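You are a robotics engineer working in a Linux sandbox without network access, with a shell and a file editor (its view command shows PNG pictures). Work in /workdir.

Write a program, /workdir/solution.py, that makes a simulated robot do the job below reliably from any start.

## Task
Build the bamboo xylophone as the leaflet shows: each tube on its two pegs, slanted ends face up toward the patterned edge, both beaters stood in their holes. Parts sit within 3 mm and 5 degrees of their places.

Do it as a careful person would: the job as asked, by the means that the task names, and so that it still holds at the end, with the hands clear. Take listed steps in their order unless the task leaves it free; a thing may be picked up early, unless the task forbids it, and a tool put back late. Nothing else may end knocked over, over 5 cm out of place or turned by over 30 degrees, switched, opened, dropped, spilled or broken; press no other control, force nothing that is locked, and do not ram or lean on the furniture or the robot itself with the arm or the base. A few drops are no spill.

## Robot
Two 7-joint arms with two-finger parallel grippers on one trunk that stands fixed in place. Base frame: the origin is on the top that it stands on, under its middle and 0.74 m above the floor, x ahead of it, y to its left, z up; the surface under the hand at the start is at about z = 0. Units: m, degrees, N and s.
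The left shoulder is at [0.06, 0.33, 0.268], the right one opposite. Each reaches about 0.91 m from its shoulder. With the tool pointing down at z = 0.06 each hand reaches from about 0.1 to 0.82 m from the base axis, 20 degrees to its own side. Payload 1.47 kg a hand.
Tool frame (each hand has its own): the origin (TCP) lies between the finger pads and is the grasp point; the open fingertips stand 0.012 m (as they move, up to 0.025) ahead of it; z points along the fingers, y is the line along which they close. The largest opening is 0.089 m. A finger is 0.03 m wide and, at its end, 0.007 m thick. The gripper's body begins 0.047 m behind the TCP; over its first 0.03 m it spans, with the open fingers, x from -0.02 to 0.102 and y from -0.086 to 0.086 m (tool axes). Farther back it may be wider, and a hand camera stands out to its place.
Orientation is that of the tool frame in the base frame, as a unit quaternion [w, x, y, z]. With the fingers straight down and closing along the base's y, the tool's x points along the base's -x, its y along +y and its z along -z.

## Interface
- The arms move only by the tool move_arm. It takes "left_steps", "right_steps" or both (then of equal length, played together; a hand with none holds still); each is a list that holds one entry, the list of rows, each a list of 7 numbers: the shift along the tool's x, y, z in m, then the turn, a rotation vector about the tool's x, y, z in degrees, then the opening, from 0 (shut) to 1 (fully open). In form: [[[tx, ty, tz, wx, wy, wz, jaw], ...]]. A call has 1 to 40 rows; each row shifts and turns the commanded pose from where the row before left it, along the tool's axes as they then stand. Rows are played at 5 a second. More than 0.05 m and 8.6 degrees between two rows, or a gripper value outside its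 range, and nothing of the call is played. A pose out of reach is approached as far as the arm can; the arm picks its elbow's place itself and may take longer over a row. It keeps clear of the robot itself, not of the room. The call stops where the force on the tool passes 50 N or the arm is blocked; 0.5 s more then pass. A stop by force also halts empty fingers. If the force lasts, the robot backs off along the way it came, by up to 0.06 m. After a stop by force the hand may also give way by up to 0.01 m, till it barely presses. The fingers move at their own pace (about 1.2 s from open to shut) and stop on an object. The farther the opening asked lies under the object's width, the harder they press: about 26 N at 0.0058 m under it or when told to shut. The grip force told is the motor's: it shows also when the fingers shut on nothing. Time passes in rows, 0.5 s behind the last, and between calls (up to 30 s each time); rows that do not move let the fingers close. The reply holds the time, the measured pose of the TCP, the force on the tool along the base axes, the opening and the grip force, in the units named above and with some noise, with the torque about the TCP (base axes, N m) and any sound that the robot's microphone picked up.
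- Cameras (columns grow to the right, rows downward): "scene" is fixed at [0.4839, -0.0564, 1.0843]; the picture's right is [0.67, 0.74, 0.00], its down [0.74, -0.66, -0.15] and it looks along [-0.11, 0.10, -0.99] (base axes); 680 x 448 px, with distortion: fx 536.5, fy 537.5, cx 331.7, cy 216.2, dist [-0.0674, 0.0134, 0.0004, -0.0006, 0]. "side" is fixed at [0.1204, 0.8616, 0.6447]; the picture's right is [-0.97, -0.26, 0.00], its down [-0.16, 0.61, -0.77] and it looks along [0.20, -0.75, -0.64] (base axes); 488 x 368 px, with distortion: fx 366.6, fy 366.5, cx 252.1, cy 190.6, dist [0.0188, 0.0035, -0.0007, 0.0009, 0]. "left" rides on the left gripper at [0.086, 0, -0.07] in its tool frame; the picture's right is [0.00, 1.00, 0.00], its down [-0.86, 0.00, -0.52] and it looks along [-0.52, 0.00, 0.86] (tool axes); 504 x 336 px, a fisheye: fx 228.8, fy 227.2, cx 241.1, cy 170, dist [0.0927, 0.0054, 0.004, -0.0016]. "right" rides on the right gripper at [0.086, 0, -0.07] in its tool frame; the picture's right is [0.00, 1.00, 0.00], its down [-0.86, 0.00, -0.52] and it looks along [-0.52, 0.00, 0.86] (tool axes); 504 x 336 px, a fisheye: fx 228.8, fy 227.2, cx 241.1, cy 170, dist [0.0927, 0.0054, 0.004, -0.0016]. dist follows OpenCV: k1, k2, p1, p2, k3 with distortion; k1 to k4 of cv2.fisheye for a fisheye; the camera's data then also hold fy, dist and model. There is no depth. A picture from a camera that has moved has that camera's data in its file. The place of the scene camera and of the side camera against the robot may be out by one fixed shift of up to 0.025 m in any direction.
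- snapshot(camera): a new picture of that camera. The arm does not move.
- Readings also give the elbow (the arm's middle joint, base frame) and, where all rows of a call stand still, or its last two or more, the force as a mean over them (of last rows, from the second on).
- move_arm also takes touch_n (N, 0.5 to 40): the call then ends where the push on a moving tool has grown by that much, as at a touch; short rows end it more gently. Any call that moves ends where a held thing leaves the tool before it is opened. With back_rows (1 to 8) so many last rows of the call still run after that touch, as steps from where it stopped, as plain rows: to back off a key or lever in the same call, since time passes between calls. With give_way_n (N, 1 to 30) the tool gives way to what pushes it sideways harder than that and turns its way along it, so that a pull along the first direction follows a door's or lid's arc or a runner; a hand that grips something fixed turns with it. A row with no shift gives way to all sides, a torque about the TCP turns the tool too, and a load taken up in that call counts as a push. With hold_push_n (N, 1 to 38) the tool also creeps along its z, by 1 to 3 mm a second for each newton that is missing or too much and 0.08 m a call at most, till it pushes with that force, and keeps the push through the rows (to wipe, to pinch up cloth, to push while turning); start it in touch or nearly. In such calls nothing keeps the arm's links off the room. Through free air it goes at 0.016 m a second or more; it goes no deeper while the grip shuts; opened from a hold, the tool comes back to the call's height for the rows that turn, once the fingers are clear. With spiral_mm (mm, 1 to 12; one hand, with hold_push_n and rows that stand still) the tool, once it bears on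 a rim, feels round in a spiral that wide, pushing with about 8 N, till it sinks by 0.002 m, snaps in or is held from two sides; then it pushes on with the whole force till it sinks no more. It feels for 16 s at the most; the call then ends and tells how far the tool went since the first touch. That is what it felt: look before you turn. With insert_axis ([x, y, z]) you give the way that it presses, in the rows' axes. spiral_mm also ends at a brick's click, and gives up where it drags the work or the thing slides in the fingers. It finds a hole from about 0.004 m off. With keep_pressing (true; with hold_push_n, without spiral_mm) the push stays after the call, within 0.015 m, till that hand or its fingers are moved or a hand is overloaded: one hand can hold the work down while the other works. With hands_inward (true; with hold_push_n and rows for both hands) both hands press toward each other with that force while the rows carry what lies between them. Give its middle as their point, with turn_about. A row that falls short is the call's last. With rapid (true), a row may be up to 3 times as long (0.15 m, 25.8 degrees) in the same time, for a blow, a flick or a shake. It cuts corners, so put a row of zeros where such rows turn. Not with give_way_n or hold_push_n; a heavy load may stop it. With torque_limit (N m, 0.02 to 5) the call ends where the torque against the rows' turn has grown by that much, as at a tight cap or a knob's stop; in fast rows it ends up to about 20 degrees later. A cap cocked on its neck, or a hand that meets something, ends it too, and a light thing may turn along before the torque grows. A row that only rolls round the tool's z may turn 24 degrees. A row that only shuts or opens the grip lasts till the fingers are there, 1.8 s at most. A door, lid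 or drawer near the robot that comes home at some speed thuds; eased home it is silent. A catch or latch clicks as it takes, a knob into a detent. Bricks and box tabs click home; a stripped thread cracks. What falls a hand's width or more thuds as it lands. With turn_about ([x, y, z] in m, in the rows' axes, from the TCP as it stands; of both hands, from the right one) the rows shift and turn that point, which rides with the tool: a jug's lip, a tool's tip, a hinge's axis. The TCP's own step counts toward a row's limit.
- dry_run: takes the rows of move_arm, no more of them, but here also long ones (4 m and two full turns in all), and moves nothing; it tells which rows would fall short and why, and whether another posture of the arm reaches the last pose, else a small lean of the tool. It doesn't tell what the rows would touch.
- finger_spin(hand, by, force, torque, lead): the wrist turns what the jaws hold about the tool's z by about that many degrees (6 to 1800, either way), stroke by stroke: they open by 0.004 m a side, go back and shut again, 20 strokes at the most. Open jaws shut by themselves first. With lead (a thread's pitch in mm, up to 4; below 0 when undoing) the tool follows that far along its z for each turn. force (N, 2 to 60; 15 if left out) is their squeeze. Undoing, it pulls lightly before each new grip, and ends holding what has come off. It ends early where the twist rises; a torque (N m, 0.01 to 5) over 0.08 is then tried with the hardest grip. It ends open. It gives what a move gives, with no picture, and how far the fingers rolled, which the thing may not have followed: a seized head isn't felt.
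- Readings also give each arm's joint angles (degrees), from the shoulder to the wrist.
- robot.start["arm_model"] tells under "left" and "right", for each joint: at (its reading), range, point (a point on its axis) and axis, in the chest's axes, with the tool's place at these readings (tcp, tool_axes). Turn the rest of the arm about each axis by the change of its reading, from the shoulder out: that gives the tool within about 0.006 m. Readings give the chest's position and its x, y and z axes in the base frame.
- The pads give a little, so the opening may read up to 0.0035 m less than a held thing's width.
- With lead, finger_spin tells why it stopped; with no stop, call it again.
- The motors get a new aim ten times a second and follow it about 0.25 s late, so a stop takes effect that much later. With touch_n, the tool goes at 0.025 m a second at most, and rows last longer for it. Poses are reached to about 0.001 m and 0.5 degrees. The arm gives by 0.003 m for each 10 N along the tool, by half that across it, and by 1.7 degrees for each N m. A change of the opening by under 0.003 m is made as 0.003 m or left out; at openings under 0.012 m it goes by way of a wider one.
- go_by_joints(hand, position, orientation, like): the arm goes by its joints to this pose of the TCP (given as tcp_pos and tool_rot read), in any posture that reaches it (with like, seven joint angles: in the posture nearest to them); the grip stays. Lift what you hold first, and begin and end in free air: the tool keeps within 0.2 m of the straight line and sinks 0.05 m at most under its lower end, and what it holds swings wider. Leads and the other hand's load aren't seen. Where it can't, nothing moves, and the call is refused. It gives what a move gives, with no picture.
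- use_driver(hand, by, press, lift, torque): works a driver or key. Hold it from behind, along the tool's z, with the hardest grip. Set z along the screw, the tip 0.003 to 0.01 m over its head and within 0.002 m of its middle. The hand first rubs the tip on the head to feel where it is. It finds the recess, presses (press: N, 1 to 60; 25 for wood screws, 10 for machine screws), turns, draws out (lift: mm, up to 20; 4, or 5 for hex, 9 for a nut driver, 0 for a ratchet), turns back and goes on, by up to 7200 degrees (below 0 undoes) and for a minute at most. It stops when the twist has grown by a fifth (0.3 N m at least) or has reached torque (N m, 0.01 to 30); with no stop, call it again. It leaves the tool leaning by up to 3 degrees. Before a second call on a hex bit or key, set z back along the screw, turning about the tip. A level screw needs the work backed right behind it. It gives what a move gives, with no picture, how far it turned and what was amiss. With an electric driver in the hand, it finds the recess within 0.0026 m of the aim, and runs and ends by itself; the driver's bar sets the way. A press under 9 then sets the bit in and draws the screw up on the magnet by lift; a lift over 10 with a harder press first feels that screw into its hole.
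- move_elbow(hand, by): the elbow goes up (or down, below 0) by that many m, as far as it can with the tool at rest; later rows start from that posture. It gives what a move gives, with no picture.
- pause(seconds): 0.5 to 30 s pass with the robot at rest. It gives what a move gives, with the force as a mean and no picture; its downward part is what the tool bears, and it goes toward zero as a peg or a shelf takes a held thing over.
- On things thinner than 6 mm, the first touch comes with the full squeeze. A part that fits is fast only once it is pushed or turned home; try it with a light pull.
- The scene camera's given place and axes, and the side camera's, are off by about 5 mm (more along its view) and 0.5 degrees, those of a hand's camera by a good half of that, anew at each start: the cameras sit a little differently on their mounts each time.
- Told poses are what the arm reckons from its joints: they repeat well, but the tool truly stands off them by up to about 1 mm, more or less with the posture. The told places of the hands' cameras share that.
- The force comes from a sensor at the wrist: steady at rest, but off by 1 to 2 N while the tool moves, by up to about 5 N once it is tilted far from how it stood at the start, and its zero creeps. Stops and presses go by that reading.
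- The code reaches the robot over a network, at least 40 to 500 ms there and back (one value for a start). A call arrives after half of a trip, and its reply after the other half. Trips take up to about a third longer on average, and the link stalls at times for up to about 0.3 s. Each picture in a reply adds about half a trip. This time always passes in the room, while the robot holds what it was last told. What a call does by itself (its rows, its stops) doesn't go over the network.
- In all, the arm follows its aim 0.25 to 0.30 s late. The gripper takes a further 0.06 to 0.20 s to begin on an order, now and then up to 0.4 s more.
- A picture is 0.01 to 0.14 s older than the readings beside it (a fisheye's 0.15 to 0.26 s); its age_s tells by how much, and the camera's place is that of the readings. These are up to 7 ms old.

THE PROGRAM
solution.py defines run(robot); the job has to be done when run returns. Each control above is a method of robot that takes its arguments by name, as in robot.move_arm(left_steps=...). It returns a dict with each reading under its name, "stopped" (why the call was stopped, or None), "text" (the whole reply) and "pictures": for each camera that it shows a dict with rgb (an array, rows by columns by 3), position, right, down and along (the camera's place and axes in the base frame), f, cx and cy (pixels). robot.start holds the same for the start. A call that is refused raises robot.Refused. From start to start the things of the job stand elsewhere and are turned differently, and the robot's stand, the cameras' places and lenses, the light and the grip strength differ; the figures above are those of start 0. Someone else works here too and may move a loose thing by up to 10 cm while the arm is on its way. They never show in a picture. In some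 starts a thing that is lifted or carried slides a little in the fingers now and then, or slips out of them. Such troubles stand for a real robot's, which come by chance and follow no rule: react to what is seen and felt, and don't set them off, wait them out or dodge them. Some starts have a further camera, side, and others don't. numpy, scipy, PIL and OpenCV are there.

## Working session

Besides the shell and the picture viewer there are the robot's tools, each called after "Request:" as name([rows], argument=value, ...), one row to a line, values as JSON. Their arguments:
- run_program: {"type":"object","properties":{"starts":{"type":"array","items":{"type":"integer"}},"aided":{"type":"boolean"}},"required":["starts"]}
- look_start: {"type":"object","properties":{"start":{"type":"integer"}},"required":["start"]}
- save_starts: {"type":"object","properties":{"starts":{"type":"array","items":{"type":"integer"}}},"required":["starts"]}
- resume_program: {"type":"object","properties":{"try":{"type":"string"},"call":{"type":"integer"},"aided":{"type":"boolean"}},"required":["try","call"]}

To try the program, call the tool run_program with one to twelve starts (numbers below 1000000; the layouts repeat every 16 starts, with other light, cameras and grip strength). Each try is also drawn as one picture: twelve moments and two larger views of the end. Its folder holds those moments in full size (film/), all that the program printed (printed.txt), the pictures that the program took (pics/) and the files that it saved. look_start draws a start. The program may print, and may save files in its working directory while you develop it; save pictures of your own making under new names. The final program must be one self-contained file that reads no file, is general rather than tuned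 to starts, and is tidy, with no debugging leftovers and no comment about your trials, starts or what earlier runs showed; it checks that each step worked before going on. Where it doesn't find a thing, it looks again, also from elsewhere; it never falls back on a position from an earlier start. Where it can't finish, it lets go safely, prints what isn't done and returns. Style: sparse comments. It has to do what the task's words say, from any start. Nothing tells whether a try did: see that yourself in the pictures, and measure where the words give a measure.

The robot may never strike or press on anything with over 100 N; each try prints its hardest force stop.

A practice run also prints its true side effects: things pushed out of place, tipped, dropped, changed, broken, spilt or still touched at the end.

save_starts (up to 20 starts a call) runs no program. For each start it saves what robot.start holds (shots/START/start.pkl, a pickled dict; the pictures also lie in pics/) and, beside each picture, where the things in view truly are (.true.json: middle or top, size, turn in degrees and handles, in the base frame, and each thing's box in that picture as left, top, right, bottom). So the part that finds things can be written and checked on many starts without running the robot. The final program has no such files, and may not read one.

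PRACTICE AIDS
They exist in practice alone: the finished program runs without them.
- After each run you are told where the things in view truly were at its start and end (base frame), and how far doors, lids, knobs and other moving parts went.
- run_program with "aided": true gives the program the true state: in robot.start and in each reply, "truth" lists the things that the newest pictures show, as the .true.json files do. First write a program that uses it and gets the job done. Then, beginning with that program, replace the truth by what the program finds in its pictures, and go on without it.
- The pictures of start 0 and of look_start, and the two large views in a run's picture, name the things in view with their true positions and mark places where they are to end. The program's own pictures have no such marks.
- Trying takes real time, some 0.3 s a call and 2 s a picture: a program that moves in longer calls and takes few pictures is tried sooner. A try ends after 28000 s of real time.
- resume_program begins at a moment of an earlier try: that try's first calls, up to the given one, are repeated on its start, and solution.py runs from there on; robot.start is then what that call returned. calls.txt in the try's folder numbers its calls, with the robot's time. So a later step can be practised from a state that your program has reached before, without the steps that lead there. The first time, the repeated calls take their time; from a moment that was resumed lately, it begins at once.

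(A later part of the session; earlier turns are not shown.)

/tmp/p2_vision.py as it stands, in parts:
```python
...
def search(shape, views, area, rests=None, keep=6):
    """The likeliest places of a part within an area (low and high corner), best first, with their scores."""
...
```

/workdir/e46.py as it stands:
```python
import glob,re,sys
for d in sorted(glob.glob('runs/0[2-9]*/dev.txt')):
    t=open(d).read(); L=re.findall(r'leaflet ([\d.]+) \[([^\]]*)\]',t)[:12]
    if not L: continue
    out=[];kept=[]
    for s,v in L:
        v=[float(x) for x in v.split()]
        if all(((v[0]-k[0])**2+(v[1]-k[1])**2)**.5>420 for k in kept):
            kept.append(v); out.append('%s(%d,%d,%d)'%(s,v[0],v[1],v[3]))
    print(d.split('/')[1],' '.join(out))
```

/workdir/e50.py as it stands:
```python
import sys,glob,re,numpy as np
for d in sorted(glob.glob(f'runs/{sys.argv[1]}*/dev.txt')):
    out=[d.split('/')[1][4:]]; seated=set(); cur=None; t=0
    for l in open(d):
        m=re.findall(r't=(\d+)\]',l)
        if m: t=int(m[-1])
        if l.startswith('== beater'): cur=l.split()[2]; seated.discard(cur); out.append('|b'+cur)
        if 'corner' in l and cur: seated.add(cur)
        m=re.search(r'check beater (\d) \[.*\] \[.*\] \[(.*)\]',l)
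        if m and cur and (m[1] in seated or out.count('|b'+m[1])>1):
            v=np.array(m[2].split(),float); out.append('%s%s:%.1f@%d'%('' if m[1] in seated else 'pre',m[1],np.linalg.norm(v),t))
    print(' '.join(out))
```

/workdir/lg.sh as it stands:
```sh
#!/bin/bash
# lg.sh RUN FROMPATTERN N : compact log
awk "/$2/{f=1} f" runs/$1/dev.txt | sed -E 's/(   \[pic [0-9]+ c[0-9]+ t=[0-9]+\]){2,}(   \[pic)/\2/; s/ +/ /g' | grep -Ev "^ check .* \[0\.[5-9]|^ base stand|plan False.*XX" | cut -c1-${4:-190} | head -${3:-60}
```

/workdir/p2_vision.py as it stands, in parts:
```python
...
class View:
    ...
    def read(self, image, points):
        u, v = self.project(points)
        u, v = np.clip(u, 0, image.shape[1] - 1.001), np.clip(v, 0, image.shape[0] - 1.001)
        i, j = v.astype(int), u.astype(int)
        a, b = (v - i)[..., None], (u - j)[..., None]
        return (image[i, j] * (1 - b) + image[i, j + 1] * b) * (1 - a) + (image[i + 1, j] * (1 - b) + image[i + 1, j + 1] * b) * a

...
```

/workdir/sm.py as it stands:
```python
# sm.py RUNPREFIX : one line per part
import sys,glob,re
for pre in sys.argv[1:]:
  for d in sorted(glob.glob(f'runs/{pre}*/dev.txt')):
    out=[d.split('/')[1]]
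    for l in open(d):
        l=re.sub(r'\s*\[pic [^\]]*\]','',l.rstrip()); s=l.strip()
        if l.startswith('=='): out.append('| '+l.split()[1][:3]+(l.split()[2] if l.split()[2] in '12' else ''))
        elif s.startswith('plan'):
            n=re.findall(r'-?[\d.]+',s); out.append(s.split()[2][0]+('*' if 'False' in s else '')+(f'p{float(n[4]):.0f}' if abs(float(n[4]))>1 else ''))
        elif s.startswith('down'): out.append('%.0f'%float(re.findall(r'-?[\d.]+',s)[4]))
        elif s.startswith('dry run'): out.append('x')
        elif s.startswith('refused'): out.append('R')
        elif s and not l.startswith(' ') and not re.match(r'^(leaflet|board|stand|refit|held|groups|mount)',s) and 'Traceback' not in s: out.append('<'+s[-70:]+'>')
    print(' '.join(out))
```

Request:
run_program(starts=[39,40,41,42,43,44,45,46,47,48,49,50])

```text
start 39: the program ran to its end; ended at 920 s after 635 calls; force stops 0; side effects: none; picture: runs/039_start39/film.png
truly, at the start (base frame, m): xylophone board middle [0.405, 0.033, 0.009], turned 174.0 degrees; trestle middle [0.33, -0.287, 0.07], turned -101.0 degrees; beater middle [0.354, -0.165, 0.063], turned -101.0 degrees; trestle middle [0.377, -0.296, 0.07], turned -101.0 degrees; beater middle [0.401, -0.174, 0.063], turned -101.0 degrees; pink banded bamboo tube middle [0.16, 0.2, 0.009], turned -63.0 degrees; purple banded bamboo tube middle [0.205, -0.241, 0.009], turned 180.0 degrees; blue banded bamboo tube middle [0.327, 0.195, 0.009], turned 75.0 degrees; teal banded bamboo tube middle [0.259, 0.438, 0.009], turned -97.0 degrees; green banded bamboo tube middle [0.186, -0.019, 0.009], turned 32.0 degrees; yellow banded bamboo tube middle [0.346, 0.261, 0.009], turned -89.0 degrees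; orange banded bamboo tube middle [0.165, 0.532, 0.009], turned 100.0 degrees; red banded bamboo tube middle [0.318, 0.37, 0.009], turned -79.0 degrees; lantern leaflet middle [0.551, -0.33, 0.133], turned 90.0 degrees; trestle stand middle [0.356, -0.278, 0.009], turned -101.0 degrees; xylophone leaflet middle [0.558, 0.381, 0.133], turned -93.0 degrees
truly, at the end (base frame, m): xylophone board middle [0.405, 0.033, 0.009], turned 174.0 degrees; trestle middle [0.408, 0.072, 0.07], turned 168.0 degrees; beater middle [0.529, -0.004, 0.063], turned -94.0 degrees; trestle middle [0.401, -0.007, 0.07], turned -179.0 degrees; beater middle [0.535, 0.045, 0.063], turned -6.0 degrees; pink banded bamboo tube middle [0.504, 0.023, 0.066], turned 174.0 degrees; purple banded bamboo tube middle [0.476, 0.025, 0.074], turned 174.0 degrees; blue banded bamboo tube middle [0.448, 0.028, 0.082], turned 174.0 degrees; teal banded bamboo tube middle [0.42, 0.031, 0.09], turned 174.0 degrees; green banded bamboo tube middle [0.393, 0.034, 0.098], turned 174.0 degrees; yellow banded bamboo tube middle [0.364, 0.037, 0.106], turned 174.0 degrees; orange banded bamboo tube middle [0.337, 0.04, 0.114], turned 174.0 degrees; red banded bamboo tube middle [0.309, 0.042, 0.122], turned 174.0 degrees
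the green tube is not where it was; looking again
the beater 2 leans
The xylophone is built.
cpu 86 pics 142

start 40: the program ran to its end; ended at 984 s after 672 calls; force stops 0; side effects: none; picture: runs/039_start40/film.png
truly, at the start (base frame, m): xylophone board middle [0.42, 0.11, 0.009], turned 91.0 degrees; trestle middle [0.365, -0.261, 0.07], turned -88.0 degrees; beater middle [0.363, -0.137, 0.063], turned -88.0 degrees; trestle middle [0.413, -0.26, 0.07], turned -88.0 degrees; beater middle [0.411, -0.135, 0.063], turned -88.0 degrees; pink banded bamboo tube middle [0.197, 0.474, 0.009], turned 74.0 degrees; purple banded bamboo tube middle [0.219, -0.046, 0.009], turned -3.0 degrees; blue banded bamboo tube middle [0.295, 0.311, 0.009], turned -110.0 degrees; teal banded bamboo tube middle [0.312, 0.533, 0.009], turned -93.0 degrees; green banded bamboo tube middle [0.192, -0.194, 0.009], turned -68.0 degrees; yellow banded bamboo tube middle [0.147, 0.174, 0.009], turned 33.0 degrees; orange banded bamboo tube middle [0.346, 0.608, 0.009], turned 75.0 degrees; red banded bamboo tube middle [0.319, 0.385, 0.009], turned -99.0 degrees; lantern leaflet middle [0.551, -0.28, 0.133], turned 90.0 degrees; trestle stand middle [0.389, -0.247, 0.009], turned -88.0 degrees; grooved post middle [0.715, 0.275, 0.073], turned 90.0 degrees
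truly, at the end (base frame, m): xylophone board middle [0.42, 0.11, 0.009], turned 91.0 degrees; trestle middle [0.46, 0.112, 0.07], turned 84.0 degrees; beater middle [0.447, -0.017, 0.063], turned -90.0 degrees; trestle middle [0.381, 0.111, 0.07], turned 97.0 degrees; beater middle [0.397, -0.018, 0.063], turned -89.0 degrees; pink banded bamboo tube middle [0.422, 0.011, 0.066], turned 91.0 degrees; purple banded bamboo tube middle [0.422, 0.039, 0.074], turned 91.0 degrees; blue banded bamboo tube middle [0.421, 0.068, 0.082], turned 91.0 degrees; teal banded bamboo tube middle [0.421, 0.095, 0.09], turned 91.0 degrees; green banded bamboo tube middle [0.421, 0.124, 0.098], turned 91.0 degrees; yellow banded bamboo tube middle [0.42, 0.152, 0.106], turned 91.0 degrees; orange banded bamboo tube middle [0.42, 0.18, 0.114], turned 91.0 degrees; red banded bamboo tube middle [0.42, 0.207, 0.122], turned 91.0 degrees
the yellow tube is not where it was; looking again
there is no way to carry the beater 2; looking again
The xylophone is built.
cpu 90 pics 152

start 41: the program ran to its end; ended at 746 s after 521 calls; force stops 0; side effects: none; picture: runs/039_start41/film.png
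truly, at the start (base frame, m): xylophone board middle [0.452, -0.009, 0.009], turned 0.0 degrees; trestle middle [0.342, -0.331, 0.07], turned -94.0 degrees; beater middle [0.353, -0.207, 0.063], turned -94.0 degrees; trestle middle [0.39, -0.335, 0.07], turned -94.0 degrees; beater middle [0.401, -0.211, 0.063], turned -94.0 degrees; pink banded bamboo tube middle [0.312, 0.53, 0.009], turned -77.0 degrees; purple banded bamboo tube middle [0.216, -0.314, 0.009], turned -98.0 degrees; blue banded bamboo tube middle [0.244, 0.11, 0.009], turned -90.0 degrees; teal banded bamboo tube middle [0.252, 0.411, 0.009], turned -170.0 degrees; green banded bamboo tube middle [0.159, -0.155, 0.009], turned 0.0 degrees; yellow banded bamboo tube middle [0.209, -0.009, 0.009], turned 174.0 degrees; orange banded bamboo tube middle [0.264, 0.293, 0.009], turned -84.0 degrees; red banded bamboo tube middle [0.204, 0.231, 0.009], turned -98.0 degrees; grooved post middle [0.715, 0.175, 0.073], turned 90.0 degrees; grooved post middle [0.715, 0.215, 0.073], turned 90.0 degrees; spindle middle [0.715, 0.135, 0.047], turned 90.0 degrees
truly, at the end (base frame, m): xylophone board middle [0.452, -0.009, 0.009], turned 0.0 degrees; trestle middle [0.454, 0.031, 0.07], turned 7.0 degrees; beater middle [0.325, 0.016, 0.063], turned -45.0 degrees; trestle middle [0.454, -0.049, 0.07], turned -7.0 degrees; beater middle [0.325, -0.034, 0.063], turned -90.0 degrees; pink banded bamboo tube middle [0.355, -0.009, 0.066], turned 0.0 degrees; purple banded bamboo tube middle [0.382, -0.008, 0.074], turned 0.0 degrees; blue banded bamboo tube middle [0.411, -0.009, 0.082], turned 0.0 degrees; teal banded bamboo tube middle [0.439, -0.009, 0.09], turned 0.0 degrees; green banded bamboo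 tube middle [0.467, -0.009, 0.098], turned 0.0 degrees; yellow banded bamboo tube middle [0.495, -0.01, 0.106], turned 0.0 degrees; orange banded bamboo tube middle [0.523, -0.01, 0.114], turned 0.0 degrees; red banded bamboo tube middle [0.551, -0.009, 0.122], turned 0.0 degrees
The xylophone is built.
cpu 71 pics 112

start 42: the program ran to its end; ended at 1273 s after 866 calls; force stops 0; side effects: none; picture: runs/039_start42/film.png
truly, at the start (base frame, m): xylophone board middle [0.456, -0.213, 0.009], turned -175.0 degrees; trestle middle [0.269, -0.531, 0.07], turned -111.0 degrees; beater middle [0.315, -0.415, 0.063], turned -111.0 degrees; trestle middle [0.314, -0.548, 0.07], turned -111.0 degrees; beater middle [0.359, -0.432, 0.063], turned -111.0 degrees; pink banded bamboo tube middle [0.176, 0.056, 0.009], turned -138.0 degrees; purple banded bamboo tube middle [0.221, -0.337, 0.009], turned 95.0 degrees; blue banded bamboo tube middle [0.158, -0.122, 0.009], turned 1.0 degrees; teal banded bamboo tube middle [0.186, 0.201, 0.009], turned -139.0 degrees; green banded bamboo tube middle [0.052, -0.497, 0.009], turned -163.0 degrees; yellow banded bamboo tube middle [0.417, -0.061, 0.009], turned 86.0 degrees; orange banded bamboo tube middle [0.343, 0.073, 0.009], turned -97.0 degrees; red banded bamboo tube middle [0.348, 0.013, 0.009], turned -92.0 degrees; xylophone leaflet middle [0.559, 0.18, 0.133], turned -90.0 degrees; grooved post middle [0.715, -0.025, 0.073], turned 90.0 degrees; grooved post middle [0.715, 0.015, 0.073], turned 90.0 degrees
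truly, at the end (base frame, m): xylophone board middle [0.456, -0.213, 0.009], turned -175.0 degrees; trestle middle [0.451, -0.173, 0.07], turned 178.0 degrees; beater middle [0.58, -0.176, 0.063], turned -86.0 degrees; trestle middle [0.458, -0.253, 0.07], turned -168.0 degrees; beater middle [0.585, -0.226, 0.063], turned -85.0 degrees; pink banded bamboo tube middle [0.554, -0.205, 0.066], turned -176.0 degrees; purple banded bamboo tube middle [0.526, -0.206, 0.074], turned -175.0 degrees; blue banded bamboo tube middle [0.499, -0.209, 0.082], turned -175.0 degrees; teal banded bamboo tube middle [0.471, -0.212, 0.09], turned -175.0 degrees; green banded bamboo tube middle [0.443, -0.215, 0.098], turned -175.0 degrees; yellow banded bamboo tube middle [0.415, -0.216, 0.106], turned -175.0 degrees; orange banded bamboo tube middle [0.387, -0.219, 0.114], turned -175.0 degrees; red banded bamboo tube middle [0.359, -0.222, 0.122], turned -175.0 degrees
the beater 2 leans
the beater 2 leans
the beater 2 leans
the beater 2 leans
the beater 2 leans
the beater 2 leans
the beater 2 leans
The xylophone is built.
cpu 91 pics 193

start 43: the program ran to its end; ended at 802 s after 583 calls; force stops 0; side effects: none; picture: runs/039_start43/film.png
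truly, at the start (base frame, m): xylophone board middle [0.341, 0.082, 0.009], turned -93.0 degrees; trestle middle [0.329, -0.261, 0.07], turned -89.0 degrees; beater middle [0.328, -0.137, 0.063], turned -89.0 degrees; trestle middle [0.377, -0.26, 0.07], turned -89.0 degrees; beater middle [0.376, -0.136, 0.063], turned -89.0 degrees; pink banded bamboo tube middle [0.391, 0.4, 0.009], turned -73.0 degrees; purple banded bamboo tube middle [0.212, -0.229, 0.009], turned 79.0 degrees; blue banded bamboo tube middle [0.543, 0.11, 0.009], turned -162.0 degrees; teal banded bamboo tube middle [0.35, 0.53, 0.009], turned -167.0 degrees; green banded bamboo tube middle [0.169, -0.077, 0.009], turned -21.0 degrees; yellow banded bamboo tube middle [0.169, 0.119, 0.009], turned -148.0 degrees; orange banded bamboo tube middle [0.285, 0.273, 0.009], turned 91.0 degrees; red banded bamboo tube middle [0.229, 0.329, 0.009], turned -101.0 degrees; lantern leaflet middle [0.551, -0.28, 0.133], turned 90.0 degrees; trestle stand middle [0.352, -0.247, 0.009], turned -89.0 degrees; top frame middle [0.78, -0.25, 0.018], turned 90.0 degrees
truly, at the end (base frame, m): xylophone board middle [0.341, 0.082, 0.009], turned -93.0 degrees; trestle middle [0.301, 0.083, 0.07], turned -99.0 degrees; beater middle [0.37, 0.209, 0.063], turned -46.0 degrees; trestle middle [0.38, 0.079, 0.07], turned -86.0 degrees; beater middle [0.322, 0.211, 0.063], turned -48.0 degrees; pink banded bamboo tube middle [0.345, 0.18, 0.066], turned -92.0 degrees; purple banded bamboo tube middle [0.344, 0.152, 0.074], turned -92.0 degrees; blue banded bamboo tube middle [0.343, 0.124, 0.082], turned -92.0 degrees; teal banded bamboo tube middle [0.342, 0.097, 0.09], turned -92.0 degrees; green banded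 bamboo tube middle [0.34, 0.069, 0.098], turned -92.0 degrees; yellow banded bamboo tube middle [0.339, 0.041, 0.106], turned -92.0 degrees; orange banded bamboo tube middle [0.338, 0.013, 0.114], turned -93.0 degrees; red banded bamboo tube middle [0.337, -0.015, 0.122], turned -92.0 degrees
the beater 2 leans
the beater 2 leans
The xylophone is built.
cpu 77 pics 128

start 44: the program ran to its end; ended at 841 s after 511 calls; force stops 0; side effects: none; picture: runs/039_start44/film.png
truly, at the start (base frame, m): xylophone board middle [0.454, 0.092, 0.009], turned -164.0 degrees; trestle middle [0.334, -0.221, 0.07], turned -97.0 degrees; beater middle [0.35, -0.097, 0.063], turned -97.0 degrees; trestle middle [0.382, -0.227, 0.07], turned -97.0 degrees; beater middle [0.398, -0.103, 0.063], turned -97.0 degrees; pink banded bamboo tube middle [0.244, 0.331, 0.009], turned 110.0 degrees; purple banded bamboo tube middle [0.146, 0.016, 0.009], turned -52.0 degrees; blue banded bamboo tube middle [0.2, 0.183, 0.009], turned -29.0 degrees; teal banded bamboo tube middle [0.301, 0.566, 0.009], turned -128.0 degrees; green banded bamboo tube middle [0.137, -0.14, 0.009], turned -58.0 degrees; yellow banded bamboo tube middle [0.352, 0.252, 0.009], turned -95.0 degrees; orange banded bamboo tube middle [0.272, 0.472, 0.009], turned -90.0 degrees; red banded bamboo tube middle [0.289, 0.414, 0.009], turned 76.0 degrees; lantern leaflet middle [0.551, -0.28, 0.133], turned 90.0 degrees; trestle stand middle [0.359, -0.21, 0.009], turned -97.0 degrees; xylophone leaflet middle [0.559, 0.477, 0.133], turned -93.0 degrees
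truly, at the end (base frame, m): xylophone board middle [0.454, 0.092, 0.009], turned -164.0 degrees; trestle middle [0.442, 0.13, 0.07], turned -171.0 degrees; beater middle [0.57, 0.152, 0.063], turned -74.0 degrees; trestle middle [0.464, 0.054, 0.07], turned -157.0 degrees; beater middle [0.583, 0.104, 0.063], turned -74.0 degrees; pink banded bamboo tube middle [0.548, 0.119, 0.066], turned -164.0 degrees; purple banded bamboo tube middle [0.522, 0.112, 0.074], turned -164.0 degrees; blue banded bamboo tube middle [0.494, 0.104, 0.082], turned -164.0 degrees; teal banded bamboo tube middle [0.468, 0.096, 0.09], turned -164.0 degrees; green banded bamboo tube middle [0.442, 0.088, 0.098], turned -164.0 degrees; yellow banded bamboo tube middle [0.415, 0.08, 0.106], turned -164.0 degrees; orange banded bamboo tube middle [0.387, 0.073, 0.114], turned -164.0 degrees; red banded bamboo tube middle [0.361, 0.065, 0.122], turned -164.0 degrees
The xylophone is built.
cpu 75 pics 112

start 45: the program ran to its end; ended at 855 s after 511 calls; force stops 0; side effects: none; picture: runs/039_start45/film.png
truly, at the start (base frame, m): xylophone board middle [0.382, 0.105, 0.009], turned -96.0 degrees; trestle middle [0.341, -0.251, 0.07], turned -78.0 degrees; beater middle [0.317, -0.129, 0.063], turned -78.0 degrees; trestle middle [0.388, -0.241, 0.07], turned -78.0 degrees; beater middle [0.364, -0.119, 0.063], turned -78.0 degrees; pink banded bamboo tube middle [0.253, 0.431, 0.009], turned -85.0 degrees; purple banded bamboo tube middle [0.183, 0.151, 0.009], turned 51.0 degrees; blue banded bamboo tube middle [0.33, 0.329, 0.009], turned -90.0 degrees; teal banded bamboo tube middle [0.331, 0.602, 0.009], turned -85.0 degrees; green banded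 bamboo tube middle [0.208, -0.141, 0.009], turned 2.0 degrees; yellow banded bamboo tube middle [0.309, 0.293, 0.009], turned -90.0 degrees; orange banded bamboo tube middle [0.299, 0.503, 0.009], turned -83.0 degrees; red banded bamboo tube middle [0.318, 0.373, 0.009], turned -95.0 degrees; lantern leaflet middle [0.551, -0.28, 0.133], turned 90.0 degrees; trestle stand middle [0.362, -0.233, 0.009], turned -78.0 degrees; xylophone leaflet middle [0.559, 0.48, 0.133], turned -90.0 degrees
truly, at the end (base frame, m): xylophone board middle [0.382, 0.105, 0.009], turned -96.0 degrees; trestle middle [0.342, 0.109, 0.07], turned -103.0 degrees; beater middle [0.42, 0.23, 0.063], turned -51.0 degrees; trestle middle [0.421, 0.1, 0.07], turned -90.0 degrees; beater middle [0.37, 0.235, 0.063], turned -51.0 degrees; pink banded bamboo tube middle [0.393, 0.204, 0.066], turned -96.0 degrees; purple banded bamboo tube middle [0.39, 0.176, 0.074], turned -96.0 degrees; blue banded bamboo tube middle [0.386, 0.148, 0.082], turned -96.0 degrees; teal banded bamboo tube middle [0.383, 0.12, 0.09], turned -96.0 degrees; green banded bamboo tube middle [0.38, 0.092, 0.098], turned -96.0 degrees; yellow banded bamboo tube middle [0.378, 0.065, 0.106], turned -96.0 degrees; orange banded bamboo tube middle [0.375, 0.037, 0.114], turned -96.0 degrees; red banded bamboo tube middle [0.372, 0.009, 0.122], turned -96.0 degrees
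The xylophone is built.
cpu 74 pics 112

start 46: the program ran to its end; ended at 809 s after 546 calls; force stops 0; side effects: none; picture: runs/039_start46/film.png
truly, at the start (base frame, m): xylophone board middle [0.306, 0.231, 0.009], turned 175.0 degrees; trestle middle [0.326, -0.026, 0.07], turned -98.0 degrees; beater middle [0.345, 0.097, 0.063], turned -98.0 degrees; trestle middle [0.373, -0.033, 0.07], turned -98.0 degrees; beater middle [0.392, 0.09, 0.063], turned -98.0 degrees; pink banded bamboo tube middle [0.294, 0.57, 0.009], turned -102.0 degrees; purple banded bamboo tube middle [0.118, 0.009, 0.009], turned 130.0 degrees; blue banded bamboo tube middle [0.288, 0.427, 0.009], turned -99.0 degrees; teal banded bamboo tube middle [0.23, 0.675, 0.009], turned 35.0 degrees; green banded bamboo tube middle [0.189, -0.175, 0.009], turned -14.0 degrees; yellow banded bamboo tube middle [0.262, 0.376, 0.009], turned -85.0 degrees; orange banded bamboo tube middle [0.131, 0.506, 0.009], turned -68.0 degrees; red banded bamboo tube middle [0.335, 0.486, 0.009], turned -87.0 degrees; trestle stand middle [0.351, -0.016, 0.009], turned -98.0 degrees; lantern leaflet middle [0.551, -0.18, 0.133], turned 90.0 degrees; xylophone leaflet middle [0.554, 0.563, 0.133], turned -92.0 degrees
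truly, at the end (base frame, m): xylophone board middle [0.307, 0.231, 0.009], turned 175.0 degrees; trestle middle [0.309, 0.271, 0.07], turned 169.0 degrees; beater middle [0.436, 0.246, 0.063], turned -49.0 degrees; trestle middle [0.302, 0.192, 0.07], turned -178.0 degrees; beater middle [0.432, 0.196, 0.063], turned -95.0 degrees; pink banded bamboo tube middle [0.404, 0.223, 0.066], turned 175.0 degrees; purple banded bamboo tube middle [0.377, 0.226, 0.074], turned 175.0 degrees; blue banded bamboo tube middle [0.35, 0.227, 0.082], turned 175.0 degrees; teal banded bamboo tube middle [0.321, 0.23, 0.09], turned 176.0 degrees; green banded bamboo tube middle [0.294, 0.233, 0.098], turned 175.0 degrees; yellow banded bamboo tube middle [0.266, 0.234, 0.106], turned 175.0 degrees; orange banded bamboo tube middle [0.238, 0.236, 0.114], turned 175.0 degrees; red banded bamboo tube middle [0.21, 0.239, 0.122], turned 175.0 degrees
the beater 2 leans
The xylophone is built.
cpu 75 pics 120

start 47: the program ran to its end; ended at 796 s after 558 calls; force stops 0; side effects: none; picture: runs/039_start47/film.png
truly, at the start (base frame, m): xylophone board middle [0.298, 0.049, 0.009], turned -2.0 degrees; trestle middle [0.364, -0.325, 0.07], turned -92.0 degrees; beater middle [0.37, -0.201, 0.063], turned -92.0 degrees; trestle middle [0.412, -0.327, 0.07], turned -92.0 degrees; beater middle [0.418, -0.202, 0.063], turned -92.0 degrees; pink banded bamboo tube middle [0.327, 0.356, 0.009], turned -73.0 degrees; purple banded bamboo tube middle [0.195, -0.244, 0.009], turned 178.0 degrees; blue banded bamboo tube middle [0.318, 0.236, 0.009], turned -86.0 degrees; teal banded bamboo tube middle [0.338, 0.48, 0.009], turned 12.0 degrees; green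 banded bamboo tube middle [0.356, -0.123, 0.009], turned 73.0 degrees; yellow banded bamboo tube middle [0.362, 0.188, 0.009], turned -86.0 degrees; orange banded bamboo tube middle [0.41, 0.444, 0.009], turned -1.0 degrees; red banded bamboo tube middle [0.284, 0.287, 0.009], turned -90.0 degrees; lantern leaflet middle [0.551, -0.38, 0.133], turned 90.0 degrees; grooved post middle [0.715, 0.175, 0.073], turned 90.0 degrees; spindle middle [0.715, 0.135, 0.047], turned 90.0 degrees
truly, at the end (base frame, m): xylophone board middle [0.299, 0.05, 0.009], turned -2.0 degrees; trestle middle [0.302, 0.089, 0.07], turned 5.0 degrees; beater middle [0.172, 0.078, 0.063], turned -47.0 degrees; trestle middle [0.299, 0.01, 0.07], turned -9.0 degrees; beater middle [0.17, 0.028, 0.063], turned -47.0 degrees; pink banded bamboo tube middle [0.201, 0.053, 0.066], turned -3.0 degrees; purple banded bamboo tube middle [0.229, 0.052, 0.074], turned -2.0 degrees; blue banded bamboo tube middle [0.256, 0.051, 0.082], turned -2.0 degrees; teal banded bamboo tube middle [0.285, 0.05, 0.09], turned -2.0 degrees; green banded bamboo tube middle [0.312, 0.05, 0.098], turned -2.0 degrees; yellow banded bamboo tube middle [0.34, 0.049, 0.106], turned -2.0 degrees; orange banded bamboo tube middle [0.369, 0.047, 0.114], turned -2.0 degrees; red banded bamboo tube middle [0.397, 0.046, 0.122], turned -2.0 degrees
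the beater 1 leans
The xylophone is built.
cpu 73 pics 123

start 48: the program ran to its end; ended at 840 s after 584 calls; force stops 0; side effects: none; picture: runs/039_start48/film.png
truly, at the start (base frame, m): xylophone board middle [0.464, -0.017, 0.009], turned -174.0 degrees; trestle middle [0.354, -0.297, 0.07], turned -86.0 degrees; beater middle [0.347, -0.172, 0.063], turned -86.0 degrees; trestle middle [0.402, -0.293, 0.07], turned -86.0 degrees; beater middle [0.395, -0.169, 0.063], turned -86.0 degrees; pink banded bamboo tube middle [0.368, 0.17, 0.009], turned 101.0 degrees; purple banded bamboo tube middle [0.216, -0.312, 0.009], turned 117.0 degrees; blue banded bamboo tube middle [0.171, 0.168, 0.009], turned -79.0 degrees; teal banded bamboo tube middle [0.29, 0.495, 0.009], turned -128.0 degrees; green banded bamboo tube middle [0.226, -0.169, 0.009], turned -143.0 degrees; yellow banded bamboo tube middle [0.166, -0.011, 0.009], turned -128.0 degrees; orange banded bamboo tube middle [0.313, 0.368, 0.009], turned -98.0 degrees; red banded bamboo tube middle [0.319, 0.316, 0.009], turned -87.0 degrees; lantern leaflet middle [0.551, -0.38, 0.133], turned 90.0 degrees; trestle stand middle [0.377, -0.282, 0.009], turned -86.0 degrees; grooved post middle [0.715, 0.175, 0.073], turned 90.0 degrees
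truly, at the end (base frame, m): xylophone board middle [0.465, -0.016, 0.009], turned -174.0 degrees; trestle middle [0.46, 0.023, 0.07], turned 179.0 degrees; beater middle [0.589, 0.023, 0.063], turned -83.0 degrees; trestle middle [0.469, -0.056, 0.07], turned -167.0 degrees; beater middle [0.594, -0.027, 0.063], turned -129.0 degrees; pink banded bamboo tube middle [0.563, -0.006, 0.066], turned -174.0 degrees; purple banded bamboo tube middle [0.535, -0.009, 0.074], turned -173.0 degrees; blue banded bamboo tube middle [0.508, -0.012, 0.082], turned -173.0 degrees; teal banded bamboo tube middle [0.48, -0.015, 0.09], turned -174.0 degrees; green banded bamboo tube middle [0.452, -0.017, 0.098], turned -174.0 degrees; yellow banded bamboo tube middle [0.424, -0.021, 0.106], turned -174.0 degrees; orange banded bamboo tube middle [0.397, -0.024, 0.114], turned -174.0 degrees; red banded bamboo tube middle [0.369, -0.027, 0.122], turned -174.0 degrees
the blue tube is not where it was; looking again
The xylophone is built.
cpu 86 pics 130

start 49: the program ran to its end; ended at 999 s after 568 calls; force stops 0; side effects: none; picture: runs/039_start49/film.png
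truly, at the start (base frame, m): xylophone board middle [0.294, 0.071, 0.009], turned -168.0 degrees; trestle middle [0.333, -0.25, 0.07], turned -91.0 degrees; beater middle [0.337, -0.125, 0.063], turned -91.0 degrees; trestle middle [0.381, -0.251, 0.07], turned -91.0 degrees; beater middle [0.385, -0.126, 0.063], turned -91.0 degrees; pink banded bamboo tube middle [0.224, 0.576, 0.009], turned -109.0 degrees; purple banded bamboo tube middle [0.202, -0.208, 0.009], turned 152.0 degrees; blue banded bamboo tube middle [0.257, 0.286, 0.009], turned -96.0 degrees; teal banded bamboo tube middle [0.29, 0.483, 0.009], turned -91.0 degrees; green banded bamboo tube middle [0.074, -0.149, 0.009], turned 131.0 degrees; yellow banded bamboo tube middle [0.292, 0.222, 0.009], turned -85.0 degrees; orange banded bamboo tube middle [0.273, 0.403, 0.009], turned -99.0 degrees; red banded bamboo tube middle [0.295, 0.336, 0.009], turned -95.0 degrees; lantern leaflet middle [0.551, -0.33, 0.133], turned 90.0 degrees; trestle stand middle [0.357, -0.237, 0.009], turned -91.0 degrees; lantern roof middle [0.75, -0.13, 0.031], turned 90.0 degrees
truly, at the end (base frame, m): xylophone board middle [0.294, 0.071, 0.009], turned -168.0 degrees; trestle middle [0.285, 0.11, 0.07], turned -175.0 degrees; beater middle [0.413, 0.123, 0.063], turned -78.0 degrees; trestle middle [0.301, 0.032, 0.07], turned -161.0 degrees; beater middle [0.424, 0.074, 0.063], turned -78.0 degrees; pink banded bamboo tube middle [0.39, 0.091, 0.066], turned -168.0 degrees; purple banded bamboo tube middle [0.363, 0.086, 0.074], turned -168.0 degrees; blue banded bamboo tube middle [0.336, 0.08, 0.082], turned -168.0 degrees; teal banded bamboo tube middle [0.309, 0.074, 0.09], turned -168.0 degrees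; green banded bamboo tube middle [0.281, 0.068, 0.098], turned -168.0 degrees; yellow banded bamboo tube middle [0.254, 0.063, 0.106], turned -168.0 degrees; orange banded bamboo tube middle [0.226, 0.056, 0.114], turned -168.0 degrees; red banded bamboo tube middle [0.199, 0.05, 0.122], turned -168.0 degrees
the pink tube is not where it was; looking again
The xylophone is built.
cpu 79 pics 126

start 50: the program ran to its end; ended at 956 s after 616 calls; force stops 0; side effects: none; picture: runs/039_start50/film.png
truly, at the start (base frame, m): xylophone board middle [0.437, -0.004, 0.009], turned 23.0 degrees; trestle middle [0.348, -0.346, 0.07], turned -79.0 degrees; beater middle [0.326, -0.223, 0.063], turned -79.0 degrees; trestle middle [0.395, -0.337, 0.07], turned -79.0 degrees; beater middle [0.373, -0.214, 0.063], turned -79.0 degrees; pink banded bamboo tube middle [0.264, 0.336, 0.009], turned -90.0 degrees; purple banded bamboo tube middle [0.145, -0.162, 0.009], turned 172.0 degrees; blue banded bamboo tube middle [0.173, 0.168, 0.009], turned -98.0 degrees; teal banded bamboo tube middle [0.236, 0.506, 0.009], turned -42.0 degrees; green banded bamboo tube middle [0.252, -0.307, 0.009], turned -172.0 degrees; yellow banded bamboo tube middle [0.186, 0.006, 0.009], turned -53.0 degrees; orange banded bamboo tube middle [0.315, 0.394, 0.009], turned -85.0 degrees; red banded bamboo tube middle [0.327, 0.279, 0.009], turned -88.0 degrees; lantern leaflet middle [0.551, -0.38, 0.133], turned 90.0 degrees; trestle stand middle [0.369, -0.328, 0.009], turned -79.0 degrees; grooved post middle [0.715, 0.175, 0.073], turned 90.0 degrees
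truly, at the end (base frame, m): xylophone board middle [0.437, -0.005, 0.009], turned 23.0 degrees; trestle middle [0.423, 0.032, 0.07], turned 30.0 degrees; beater middle [0.31, -0.034, 0.063], turned -67.0 degrees; trestle middle [0.454, -0.041, 0.07], turned 16.0 degrees; beater middle [0.331, -0.078, 0.063], turned -66.0 degrees; pink banded bamboo tube middle [0.347, -0.043, 0.066], turned 23.0 degrees; purple banded bamboo tube middle [0.373, -0.033, 0.074], turned 23.0 degrees; blue banded bamboo tube middle [0.399, -0.021, 0.082], turned 23.0 degrees; teal banded bamboo tube middle [0.424, -0.01, 0.09], turned 23.0 degrees; green banded bamboo tube middle [0.45, 0.001, 0.098], turned 23.0 degrees; yellow banded bamboo tube middle [0.476, 0.011, 0.106], turned 23.0 degrees; orange banded bamboo tube middle [0.501, 0.022, 0.114], turned 23.0 degrees; red banded bamboo tube middle [0.527, 0.033, 0.122], turned 23.0 degrees
the beater 1 leans
the beater 2 leans
The xylophone is built.
cpu 81 pics 136
```

```bash
cd /workdir && python3 sm.py 039 | cut -c5- && python3 e50.py 039 && python3 e46.py | tail -n 24 | cut -c1-110 | grep -E "^03[59]"
```

```text
start39 | tre1 r 1 | tre2 l 1 | pin r -1 | pur l x lp15 1 | blu l 0 | tea lp15 -0 | gre l <the green tube is not where it was; looking again> | gre r -0 | yel r -0 | ora lp15 4 | red l -0 | bea1 l 1 | bea2 l 0 <the beater 2 leans> | bea2 l -0 <The xylophone is built.>
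start40 | tre1 r 1 | tre2 r 1 | pin lp30 1 | pur l 1 | blu r x r x lp15 -0 | tea l 1 | gre l 0 | yel r <the yellow tube is not where it was; looking again> | yel r -0 | ora l -0 | red l -0 | bea1 lp15 15 0 | bea2 l <there is no way to carry the beater 2; looking again> 14 14 0 | bea2 l 1 <The xylophone is built.>
start41 | tre1 r 0 | tre2 r 1 | pin l 0 | pur lp15 x l x rp30 0 | blu r 0 | tea rp-15 x rp30 x rp-15 x lp30 1 | gre l 1 | yel l 1 | ora r 1 | red rp15 0 | bea1 r 0 | bea2 r 0 <The xylophone is built.>
start42 | tre1 r 1 | tre2 r 1 | pin r -0 | pur lp15 x rp30 1 | blu l 0 | tea r -0 | gre rp30 20 19 -0 | yel l -0 | ora l -0 | red l -0 | bea1 r 0 | bea2 r 0 <the beater 2 leans> | bea2 r 0 <the beater 2 leans> | bea2 r 0 <the beater 2 leans> | bea2 r 0 <the beater 2 leans> | bea2 r -0 <the beater 2 leans> | bea2 r 0 <the beater 2 leans> | bea2 r 0 <the beater 2 leans> | bea2 r 14 0 <the beater 2 leans> | bea2 r -0 <The xylophone is built.>
start43 | tre1 r 1 | tre2 l 1 | pin l 1 | pur l -0 | blu l 0 | tea l 0 | gre l 0 | yel r 0 | ora r 0 | red rp15 -0 | bea1 r -0 | bea2 r 0 <the beater 2 leans> | bea2 r -1 <the beater 2 leans> | bea2 r 1 <The xylophone is built.>
start44 | tre1 r 1 | tre2 r 1 | pin r x lp-15 -0 | pur r -0 | blu r 0 | tea l 1 | gre l -0 | yel l 0 | ora l 0 | red lp15 -0 | bea1 l -0 | bea2 l 1 <The xylophone is built.>
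start45 | tre1 r 1 | tre2 r 1 | pin lp15 -0 | pur r -0 | blu rp-15 -0 | tea l -0 | gre l -0 | yel r -0 | ora l -0 | red l -0 | bea1 l -0 | bea2 l -1 <The xylophone is built.>
start46 | tre1 r 1 | tre2 r 1 | pin l 1 | pur l 1 | blu l -0 | tea l 0 | gre l 0 | yel lp15 -0 | ora lp30 -1 | red l 0 | bea1 l -0 | bea2 l -0 <the beater 2 leans> | bea2 l -0 <The xylophone is built.>
start47 | tre1 r 10 1 | tre2 r 2 | pin l -0 | pur lp15 2 | blu r 0 | tea l 0 | gre l 0 | yel r 1 | ora l 0 | red r 0 | bea1 r -0 <the beater 1 leans> | bea1 r -0 | bea2 r -0 <The xylophone is built.>
start48 | tre1 r 1 | tre2 r 1 | pin r 0 | pur lp15 1 | blu r <the blue tube is not where it was; looking again> | blu r* | blu r 0 | tea l -0 | gre l 0 | yel l -0 | ora l -0 | red r -0 | bea1 r -0 | bea2 r 12 -0 <The xylophone is built.>
start49 | tre1 r 1 | tre2 r 0 | pin l <the pink tube is not where it was; looking again> | pin l 0 | pur l 1 | blu r 0 | tea l -0 | gre l -0 | yel r -0 | ora lp15 -0 | red lp15 -0 | bea1 l 0 | bea2 l -0 <The xylophone is built.>
start50 | tre1 r 1 | tre2 r 1 | pin r x lp15 -0 | pur l 1 | blu r 0 | tea lp15 0 | gre l x l 1 | yel l 1 | ora l 1 | red r 1 | bea1 r 0 <the beater 1 leans> | bea1 r -0 | bea2 r -0 <the beater 2 leans> | bea2 r 0 <The xylophone is built.>
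start39 |b1 1:0.2@737 |b2 2:2.9@780 1:1.6@824 2:4.1@824 |b2 pre2:2.4@838 pre2:0.5@841 2:1.8@868 1:1.1@913 2:1.5@913
start40 |b1 1:0.4@778 |b2 2:2.7@841 1:0.6@888 2:0.4@888 |b2 pre2:0.1@900 pre2:0.1@904 2:0.3@935 1:1.3@977 2:0.7@977
start41 |b1 1:1.0@666 |b2 2:0.5@710 1:0.1@740 2:1.2@740
start42 |b1 1:0.6@757 |b2 2:4.3@808 |b2 pre2:0.3@818 pre2:0.2@822 2:2.9@854 1:0.7@888 2:4.3@888 |b2 pre2:1.1@903 pre2:0.1@907 2:6.1@939 |b2 pre2:0.1@948 pre2:0.1@952 2:4.1@984 |b2 pre2:0.3@995 pre2:0.7@999 2:4.1@1031 |b2 pre2:0.4@1040 pre2:0.5@1045 2:9.0@1077 |b2 pre2:0.2@1086 pre2:0.2@1091 2:4.6@1123 |b2 pre2:0.2@1132 pre2:0.3@1136 2:8.2@1180 |b2 pre2:0.1@1190 pre2:0.6@1194 2:1.8@1226 1:0.5@1266 2:1.5@1266
start43 |b1 1:1.1@638 |b2 2:9.3@682 |b2 pre2:0.3@692 pre2:0.1@696 2:5.8@722 |b2 pre2:0.1@732 pre2:0.3@736 2:3.4@764 1:0.7@795 2:2.9@795
start44 |b1 1:1.1@739 |b2 2:0.7@792 1:1.0@834 2:1.1@834
start45 |b1 1:2.5@751 |b2 2:1.2@805 1:0.8@848 2:0.9@848
start46 |b1 1:1.1@676 |b2 2:3.7@721 |b2 pre2:0.6@730 pre2:0.3@734 2:0.9@763 1:1.3@802 2:0.6@802
start47 |b1 1:5.6@669 |b1 pre1:0.6@679 pre1:0.2@683 1:0.2@711 |b2 2:0.5@758 1:1.4@790 2:0.8@790
start48 |b1 1:0.4@738 |b2 2:1.3@793 1:1.3@833 2:2.5@833
start49 |b1 1:0.8@882 |b2 2:0.5@937 1:0.2@991 2:0.9@991
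start50 |b1 1:4.2@731 |b1 pre1:0.1@744 pre1:0.6@748 1:0.6@779 |b2 2:3.5@826 1:1.0@859 2:3.5@859 |b2 pre2:0.3@875 pre2:0.2@879 2:3.3@910 1:0.1@950 2:3.5@950
039_start39 0.86(558,384,-93) 0.83(552,-329,90) 0.57(552,863,88)
039_start40 0.86(557,476,-90) 0.74(550,-279,90) 0.41(544,904,87)
039_start41 0.85(558,385,-90) 0.76(548,-379,90) 0.46(555,823,89)
039_start42 0.9(555,181,-89) 0.8(548,-578,90) 0.51(550,617,89)
039_start43 0.79(562,481,-91) 0.75(552,-282,90) 0.54(548,911,89) 0.33(321,125,87)
039_start44 0.78(563,473,-92) 0.66(556,-281,89) 0.46(555,921,91) 0.43(315,-949,-179)
039_start45 0.83(564,479,-91) 0.74(551,-284,90) 0.51(557,914,89)
039_start46 0.84(556,562,-91) 0.82(553,-179,90) 0.39(216,-837,-179)
039_start47 0.85(566,372,-91) 0.78(554,-380,89) 0.46(551,818,89) 0.33(246,71,-2)
039_start48 0.83(559,368,-93) 0.71(547,-383,89) 0.47(547,813,90)
039_start49 0.82(559,423,-91) 0.78(552,-331,90) 0.45(550,866,89)
039_start50 0.8(556,361,-87) 0.74(548,-382,89) 0.45(546,817,90)
```

```bash
cd /workdir && python3 - <<'EOF'
import glob,re,numpy as np
for d in sorted(glob.glob('runs/03[4-9]*/dev.txt')):
    t=open(d).read(); L=re.findall(r'leaflet ([\d.]+) \[([^\]]*)\]',t)
    b=re.search(r'found board [\d.]+ \[([^\]]*)\]',t); s=re.search(r'found stand [\d.]+ \[([^\]]*)\]',t)
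    if not b: continue
    b=np.array(b[1].split()[:2],float); s=np.array(s[1].split()[:2],float)
    for sc,v in L:
        v=np.array(v.split()[:4],float)
        if float(sc)>0.27 and v[0]<500 and abs(v[1])<750: print(d[5:16],sc,v[[0,1,3]].round(),'to board %.0f stand %.0f'%(np.linalg.norm(v[:2]-b),np.linalg.norm(v[:2]-s))); break
EOF
./lg.sh 039_start40 "== beater 2" 14 210; grep -a -E "corner|check beater 2|plan True|is at|felt" runs/039_start42/dev.txt | tail -n 58 | grep -a -v "pre" | sed -E 's/ +/ /g; s/\[pic [^]]*\]//g' | cut -c1-135 | awk '/plan/{print substr($0,1,90); next} /corner/{print; f=1; next} /check/{if(f)print; f=0; next} /is at|felt/{print}' | head -42
```

```text
034_start0/ 0.33 [ 181. -694.  180.] to board 734 stand 458
035_start27 0.33 [166. 148.  87.] to board 189 stand 432
035_start29 0.33 [402. 108. -96.] to board 21 stand 344
035_start30 0.3 [244. 242.  -5.] to board 66 stand 281
035_start36 0.33 [451. 624. -90.] to board 837 stand 1128
035_start38 0.32 [ 183. -593.  180.] to board 721 stand 402
037_start29 0.33 [ 238. -594.  179.] to board 711 stand 381
038_start29 0.32 [403. 110. -96.] to board 22 stand 346
039_start43 0.37 [357. 130. -93.] to board 54 stand 377
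039_start47 0.33 [247.  71.  -2.] to board 57 stand 407
== beater 2 638.0 777.9
 options 64 224
 plan True left [ 0. -0. 18.2 -0. 0. 180. ] 0.08 [ 56.89 20.49 -0.5 66.61 0.77 94.55 -32. ] [ 47.39 13.11 -5.98 112.2 1.66 54.77 -48.54] height 0.26
 [pic 113 c526 t=788] check beater 2 [-0. 0. -0. -0. 0.23 -0.34] [0.67 0.89 0. ] [ 0.6 -0.39 -0.02]
 [pic 114 c529 t=791] check beater 2 [-0. 0. -0. -0. -0.24 0. ] [0.67 0.89 0. ] [-0.02 0.42 0.01]
 at pick [-0.03 -0.74 -0.21 0.07 0.07 -0.06] [ 0. -0.8 0.7]
 gripped 0.016 [ 0. -0.8 0.8] [-0.03 -0.84 -0.31 0.07 0.07 -0.06]
 [pic 115 c536 t=799] held [ 0.14 -0.04 -0. 0.18 2.29 -0.18] [0.75 0.81 0.33] 0.016
there is no way to carry the beater 2; looking again
 [pic 116 c538 t=801] held [ 0. 0. -0. -0.01 -0. 0.01] [0.75 0.81 0.33] 0.016
 [pic 117 c542 t=804] held [-0.04 -0.12 0. 0.09 1.69 -0.08] [0.75 0.81 0.44] 0.016
 align [ 1.4 0.41 29.24 -0.05 -1.62 -0.1 ]
 [pic 118 c545 t=806] held [ 0.03 0.14 0. -0.09 -1.01 0.08] [0.75 0.81 0.22] 0.016
 align [-0.65 0.21 20.28 0.01 0.08 0.17]
 felt 4.192572952903527 4.0
 is at [ 0.85 -0.72 0.15 -0.09 -0.31 -0.48]
 corner [ 1.25 -1.28 0. ] [ 3.49 1.4 -0. ] [ 0. 0.5 -0.3]
 check beater 2 [-0. -0. 0. 0.01 -0.72 -1.49] [0.67 0.89 0. ] [ 2.5 1.47 -0.04]
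 plan True right [ -0. 0. 18.2 135. 0. 180. ] 0.3 [ 17.97 18.79 -2.31 68.9 0.62 94.76 -34.
 felt 4.170426083900752 4.0
 is at [ 0.7 -1.17 0.04 0.16 -0.4 -0.52]
 corner [ 1.4 -1.07 0. ] [ 5.04 0.65 -0. ] [ 0. 0.7 -0.2]
 check beater 2 [-0. 0. -0. 0.01 -0.27 -3.44] [0.67 0.89 0. ] [ 5.99 0.93 -0.18]
 plan True right [ -0. 0. 18.2 135. 0. 180. ] 0.0 [ 14. 21. 2.5 65.54 -0.44 96.91 -33. ] [
 felt 4.186590120315564 4.0
 is at [ 0.96 -0.72 0.27 -0.16 -0.39 -0.5 ]
 corner [ 1.27 -1.3 0. ] [ 2.77 0.18 -0. ] [ 0.6 0.7 -0.6]
 check beater 2 [-0. 0. -0. 0.01 -0.51 -2.26] [0.67 0.89 0. ] [ 3.89 1.2 -0.08]
 plan True right [ 0. 0. 18.2 90. 0. 180. ] 0.0 [16.37 18.21 0.03 69.73 -0.04 94.37 12. ] 
 felt 3.9035586274643856 4.0
 is at [-0.04 -0.21 0.03 -0.25 -0.12 -0.28]
 corner [ 1.52 -1.33 0. ] [ 2.4 1.06 -0. ] [ 0.5 -0.7 -0.2]
 check beater 2 [ 0. 0. 0. 0.02 -1.49 -1.79] [0.67 0.89 0. ] [ 2.93 2.86 -0.08]
 plan True right [ -0. 0. 18.2 135. 0. 180. ] 0.01 [ 18.33 17.93 -1.68 70.19 -0.57 93.94 -
 felt 4.109417857714832 4.0
 is at [ 1.02 -0.11 0.25 0.2 -0.64 -0.25]
 corner [ 1.49 -1.35 0. ] [ 6.79 1.25 -0. ] [ 0.6 0.8 -0.2]
 check beater 2 [ 0. 0.01 -0. 0.09 -1.11 -5.03] [0.67 0.89 0. ] [ 8.64 2.65 -0.41]
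 plan True right [ -0. 0. 18.2 135. 0. 180. ] 0.0 [ 14.8 23.86 2.08 61.01 -0.89 100.29 -33
 felt 4.123468822290014 4.0
 is at [ 1.09 -1.24 0.27 0.02 -0.49 -0.57]
 corner [ 1.29 -1.1 0. ] [ 4.22 0.66 -0. ] [0.7 0.5 0. ]
 check beater 2 [-0. -0. 0. 0.02 -0.71 -2.53] [0.67 0.89 0. ] [ 4.32 1.59 -0.11]
 plan True right [ -0. 0. 18.2 135. 0. 180. ] 0.0 [ 15.73 19.19 0.84 68.28 -0.44 95.15 -33
 felt 18.44605801454389 18.0
 is at [-1.91 0.65 14.05 0.03 0.47 0.33]
 felt 3.86150745355801 4.0
 is at [ 1.14 -0.87 0.42 -0.27 -0.51 -0.44]
 corner [ 1.27 -1.17 0. ] [ 6.55 1.05 -0. ] [-0.3 1.3 -0.5]
 check beater 2 [ 0. 0.01 -0. -0. -0.18 -4.66] [0.67 0.89 0. ] [ 8.12 0.94 -0.33]
 plan True right [ 0. 0. 18.2 90. 0. 180. ] 0.01 [14.5 22.51 2.06 63.11 0. 98.97 12. ] [ 1
 felt 3.8471538776812686 4.0
 is at [-0.58 -0.36 0.04 -0.25 0.23 -0.39]
 corner [ 1.44 -1.36 0. ] [ 1.13 0.35 -0. ] [ 0.3 -0.3 -0.1]
 check beater 2 [-0. 0. 0. -0. -0.26 1. ] [0.67 0.89 0. ] [-1.78 0.31 -0.02]
```

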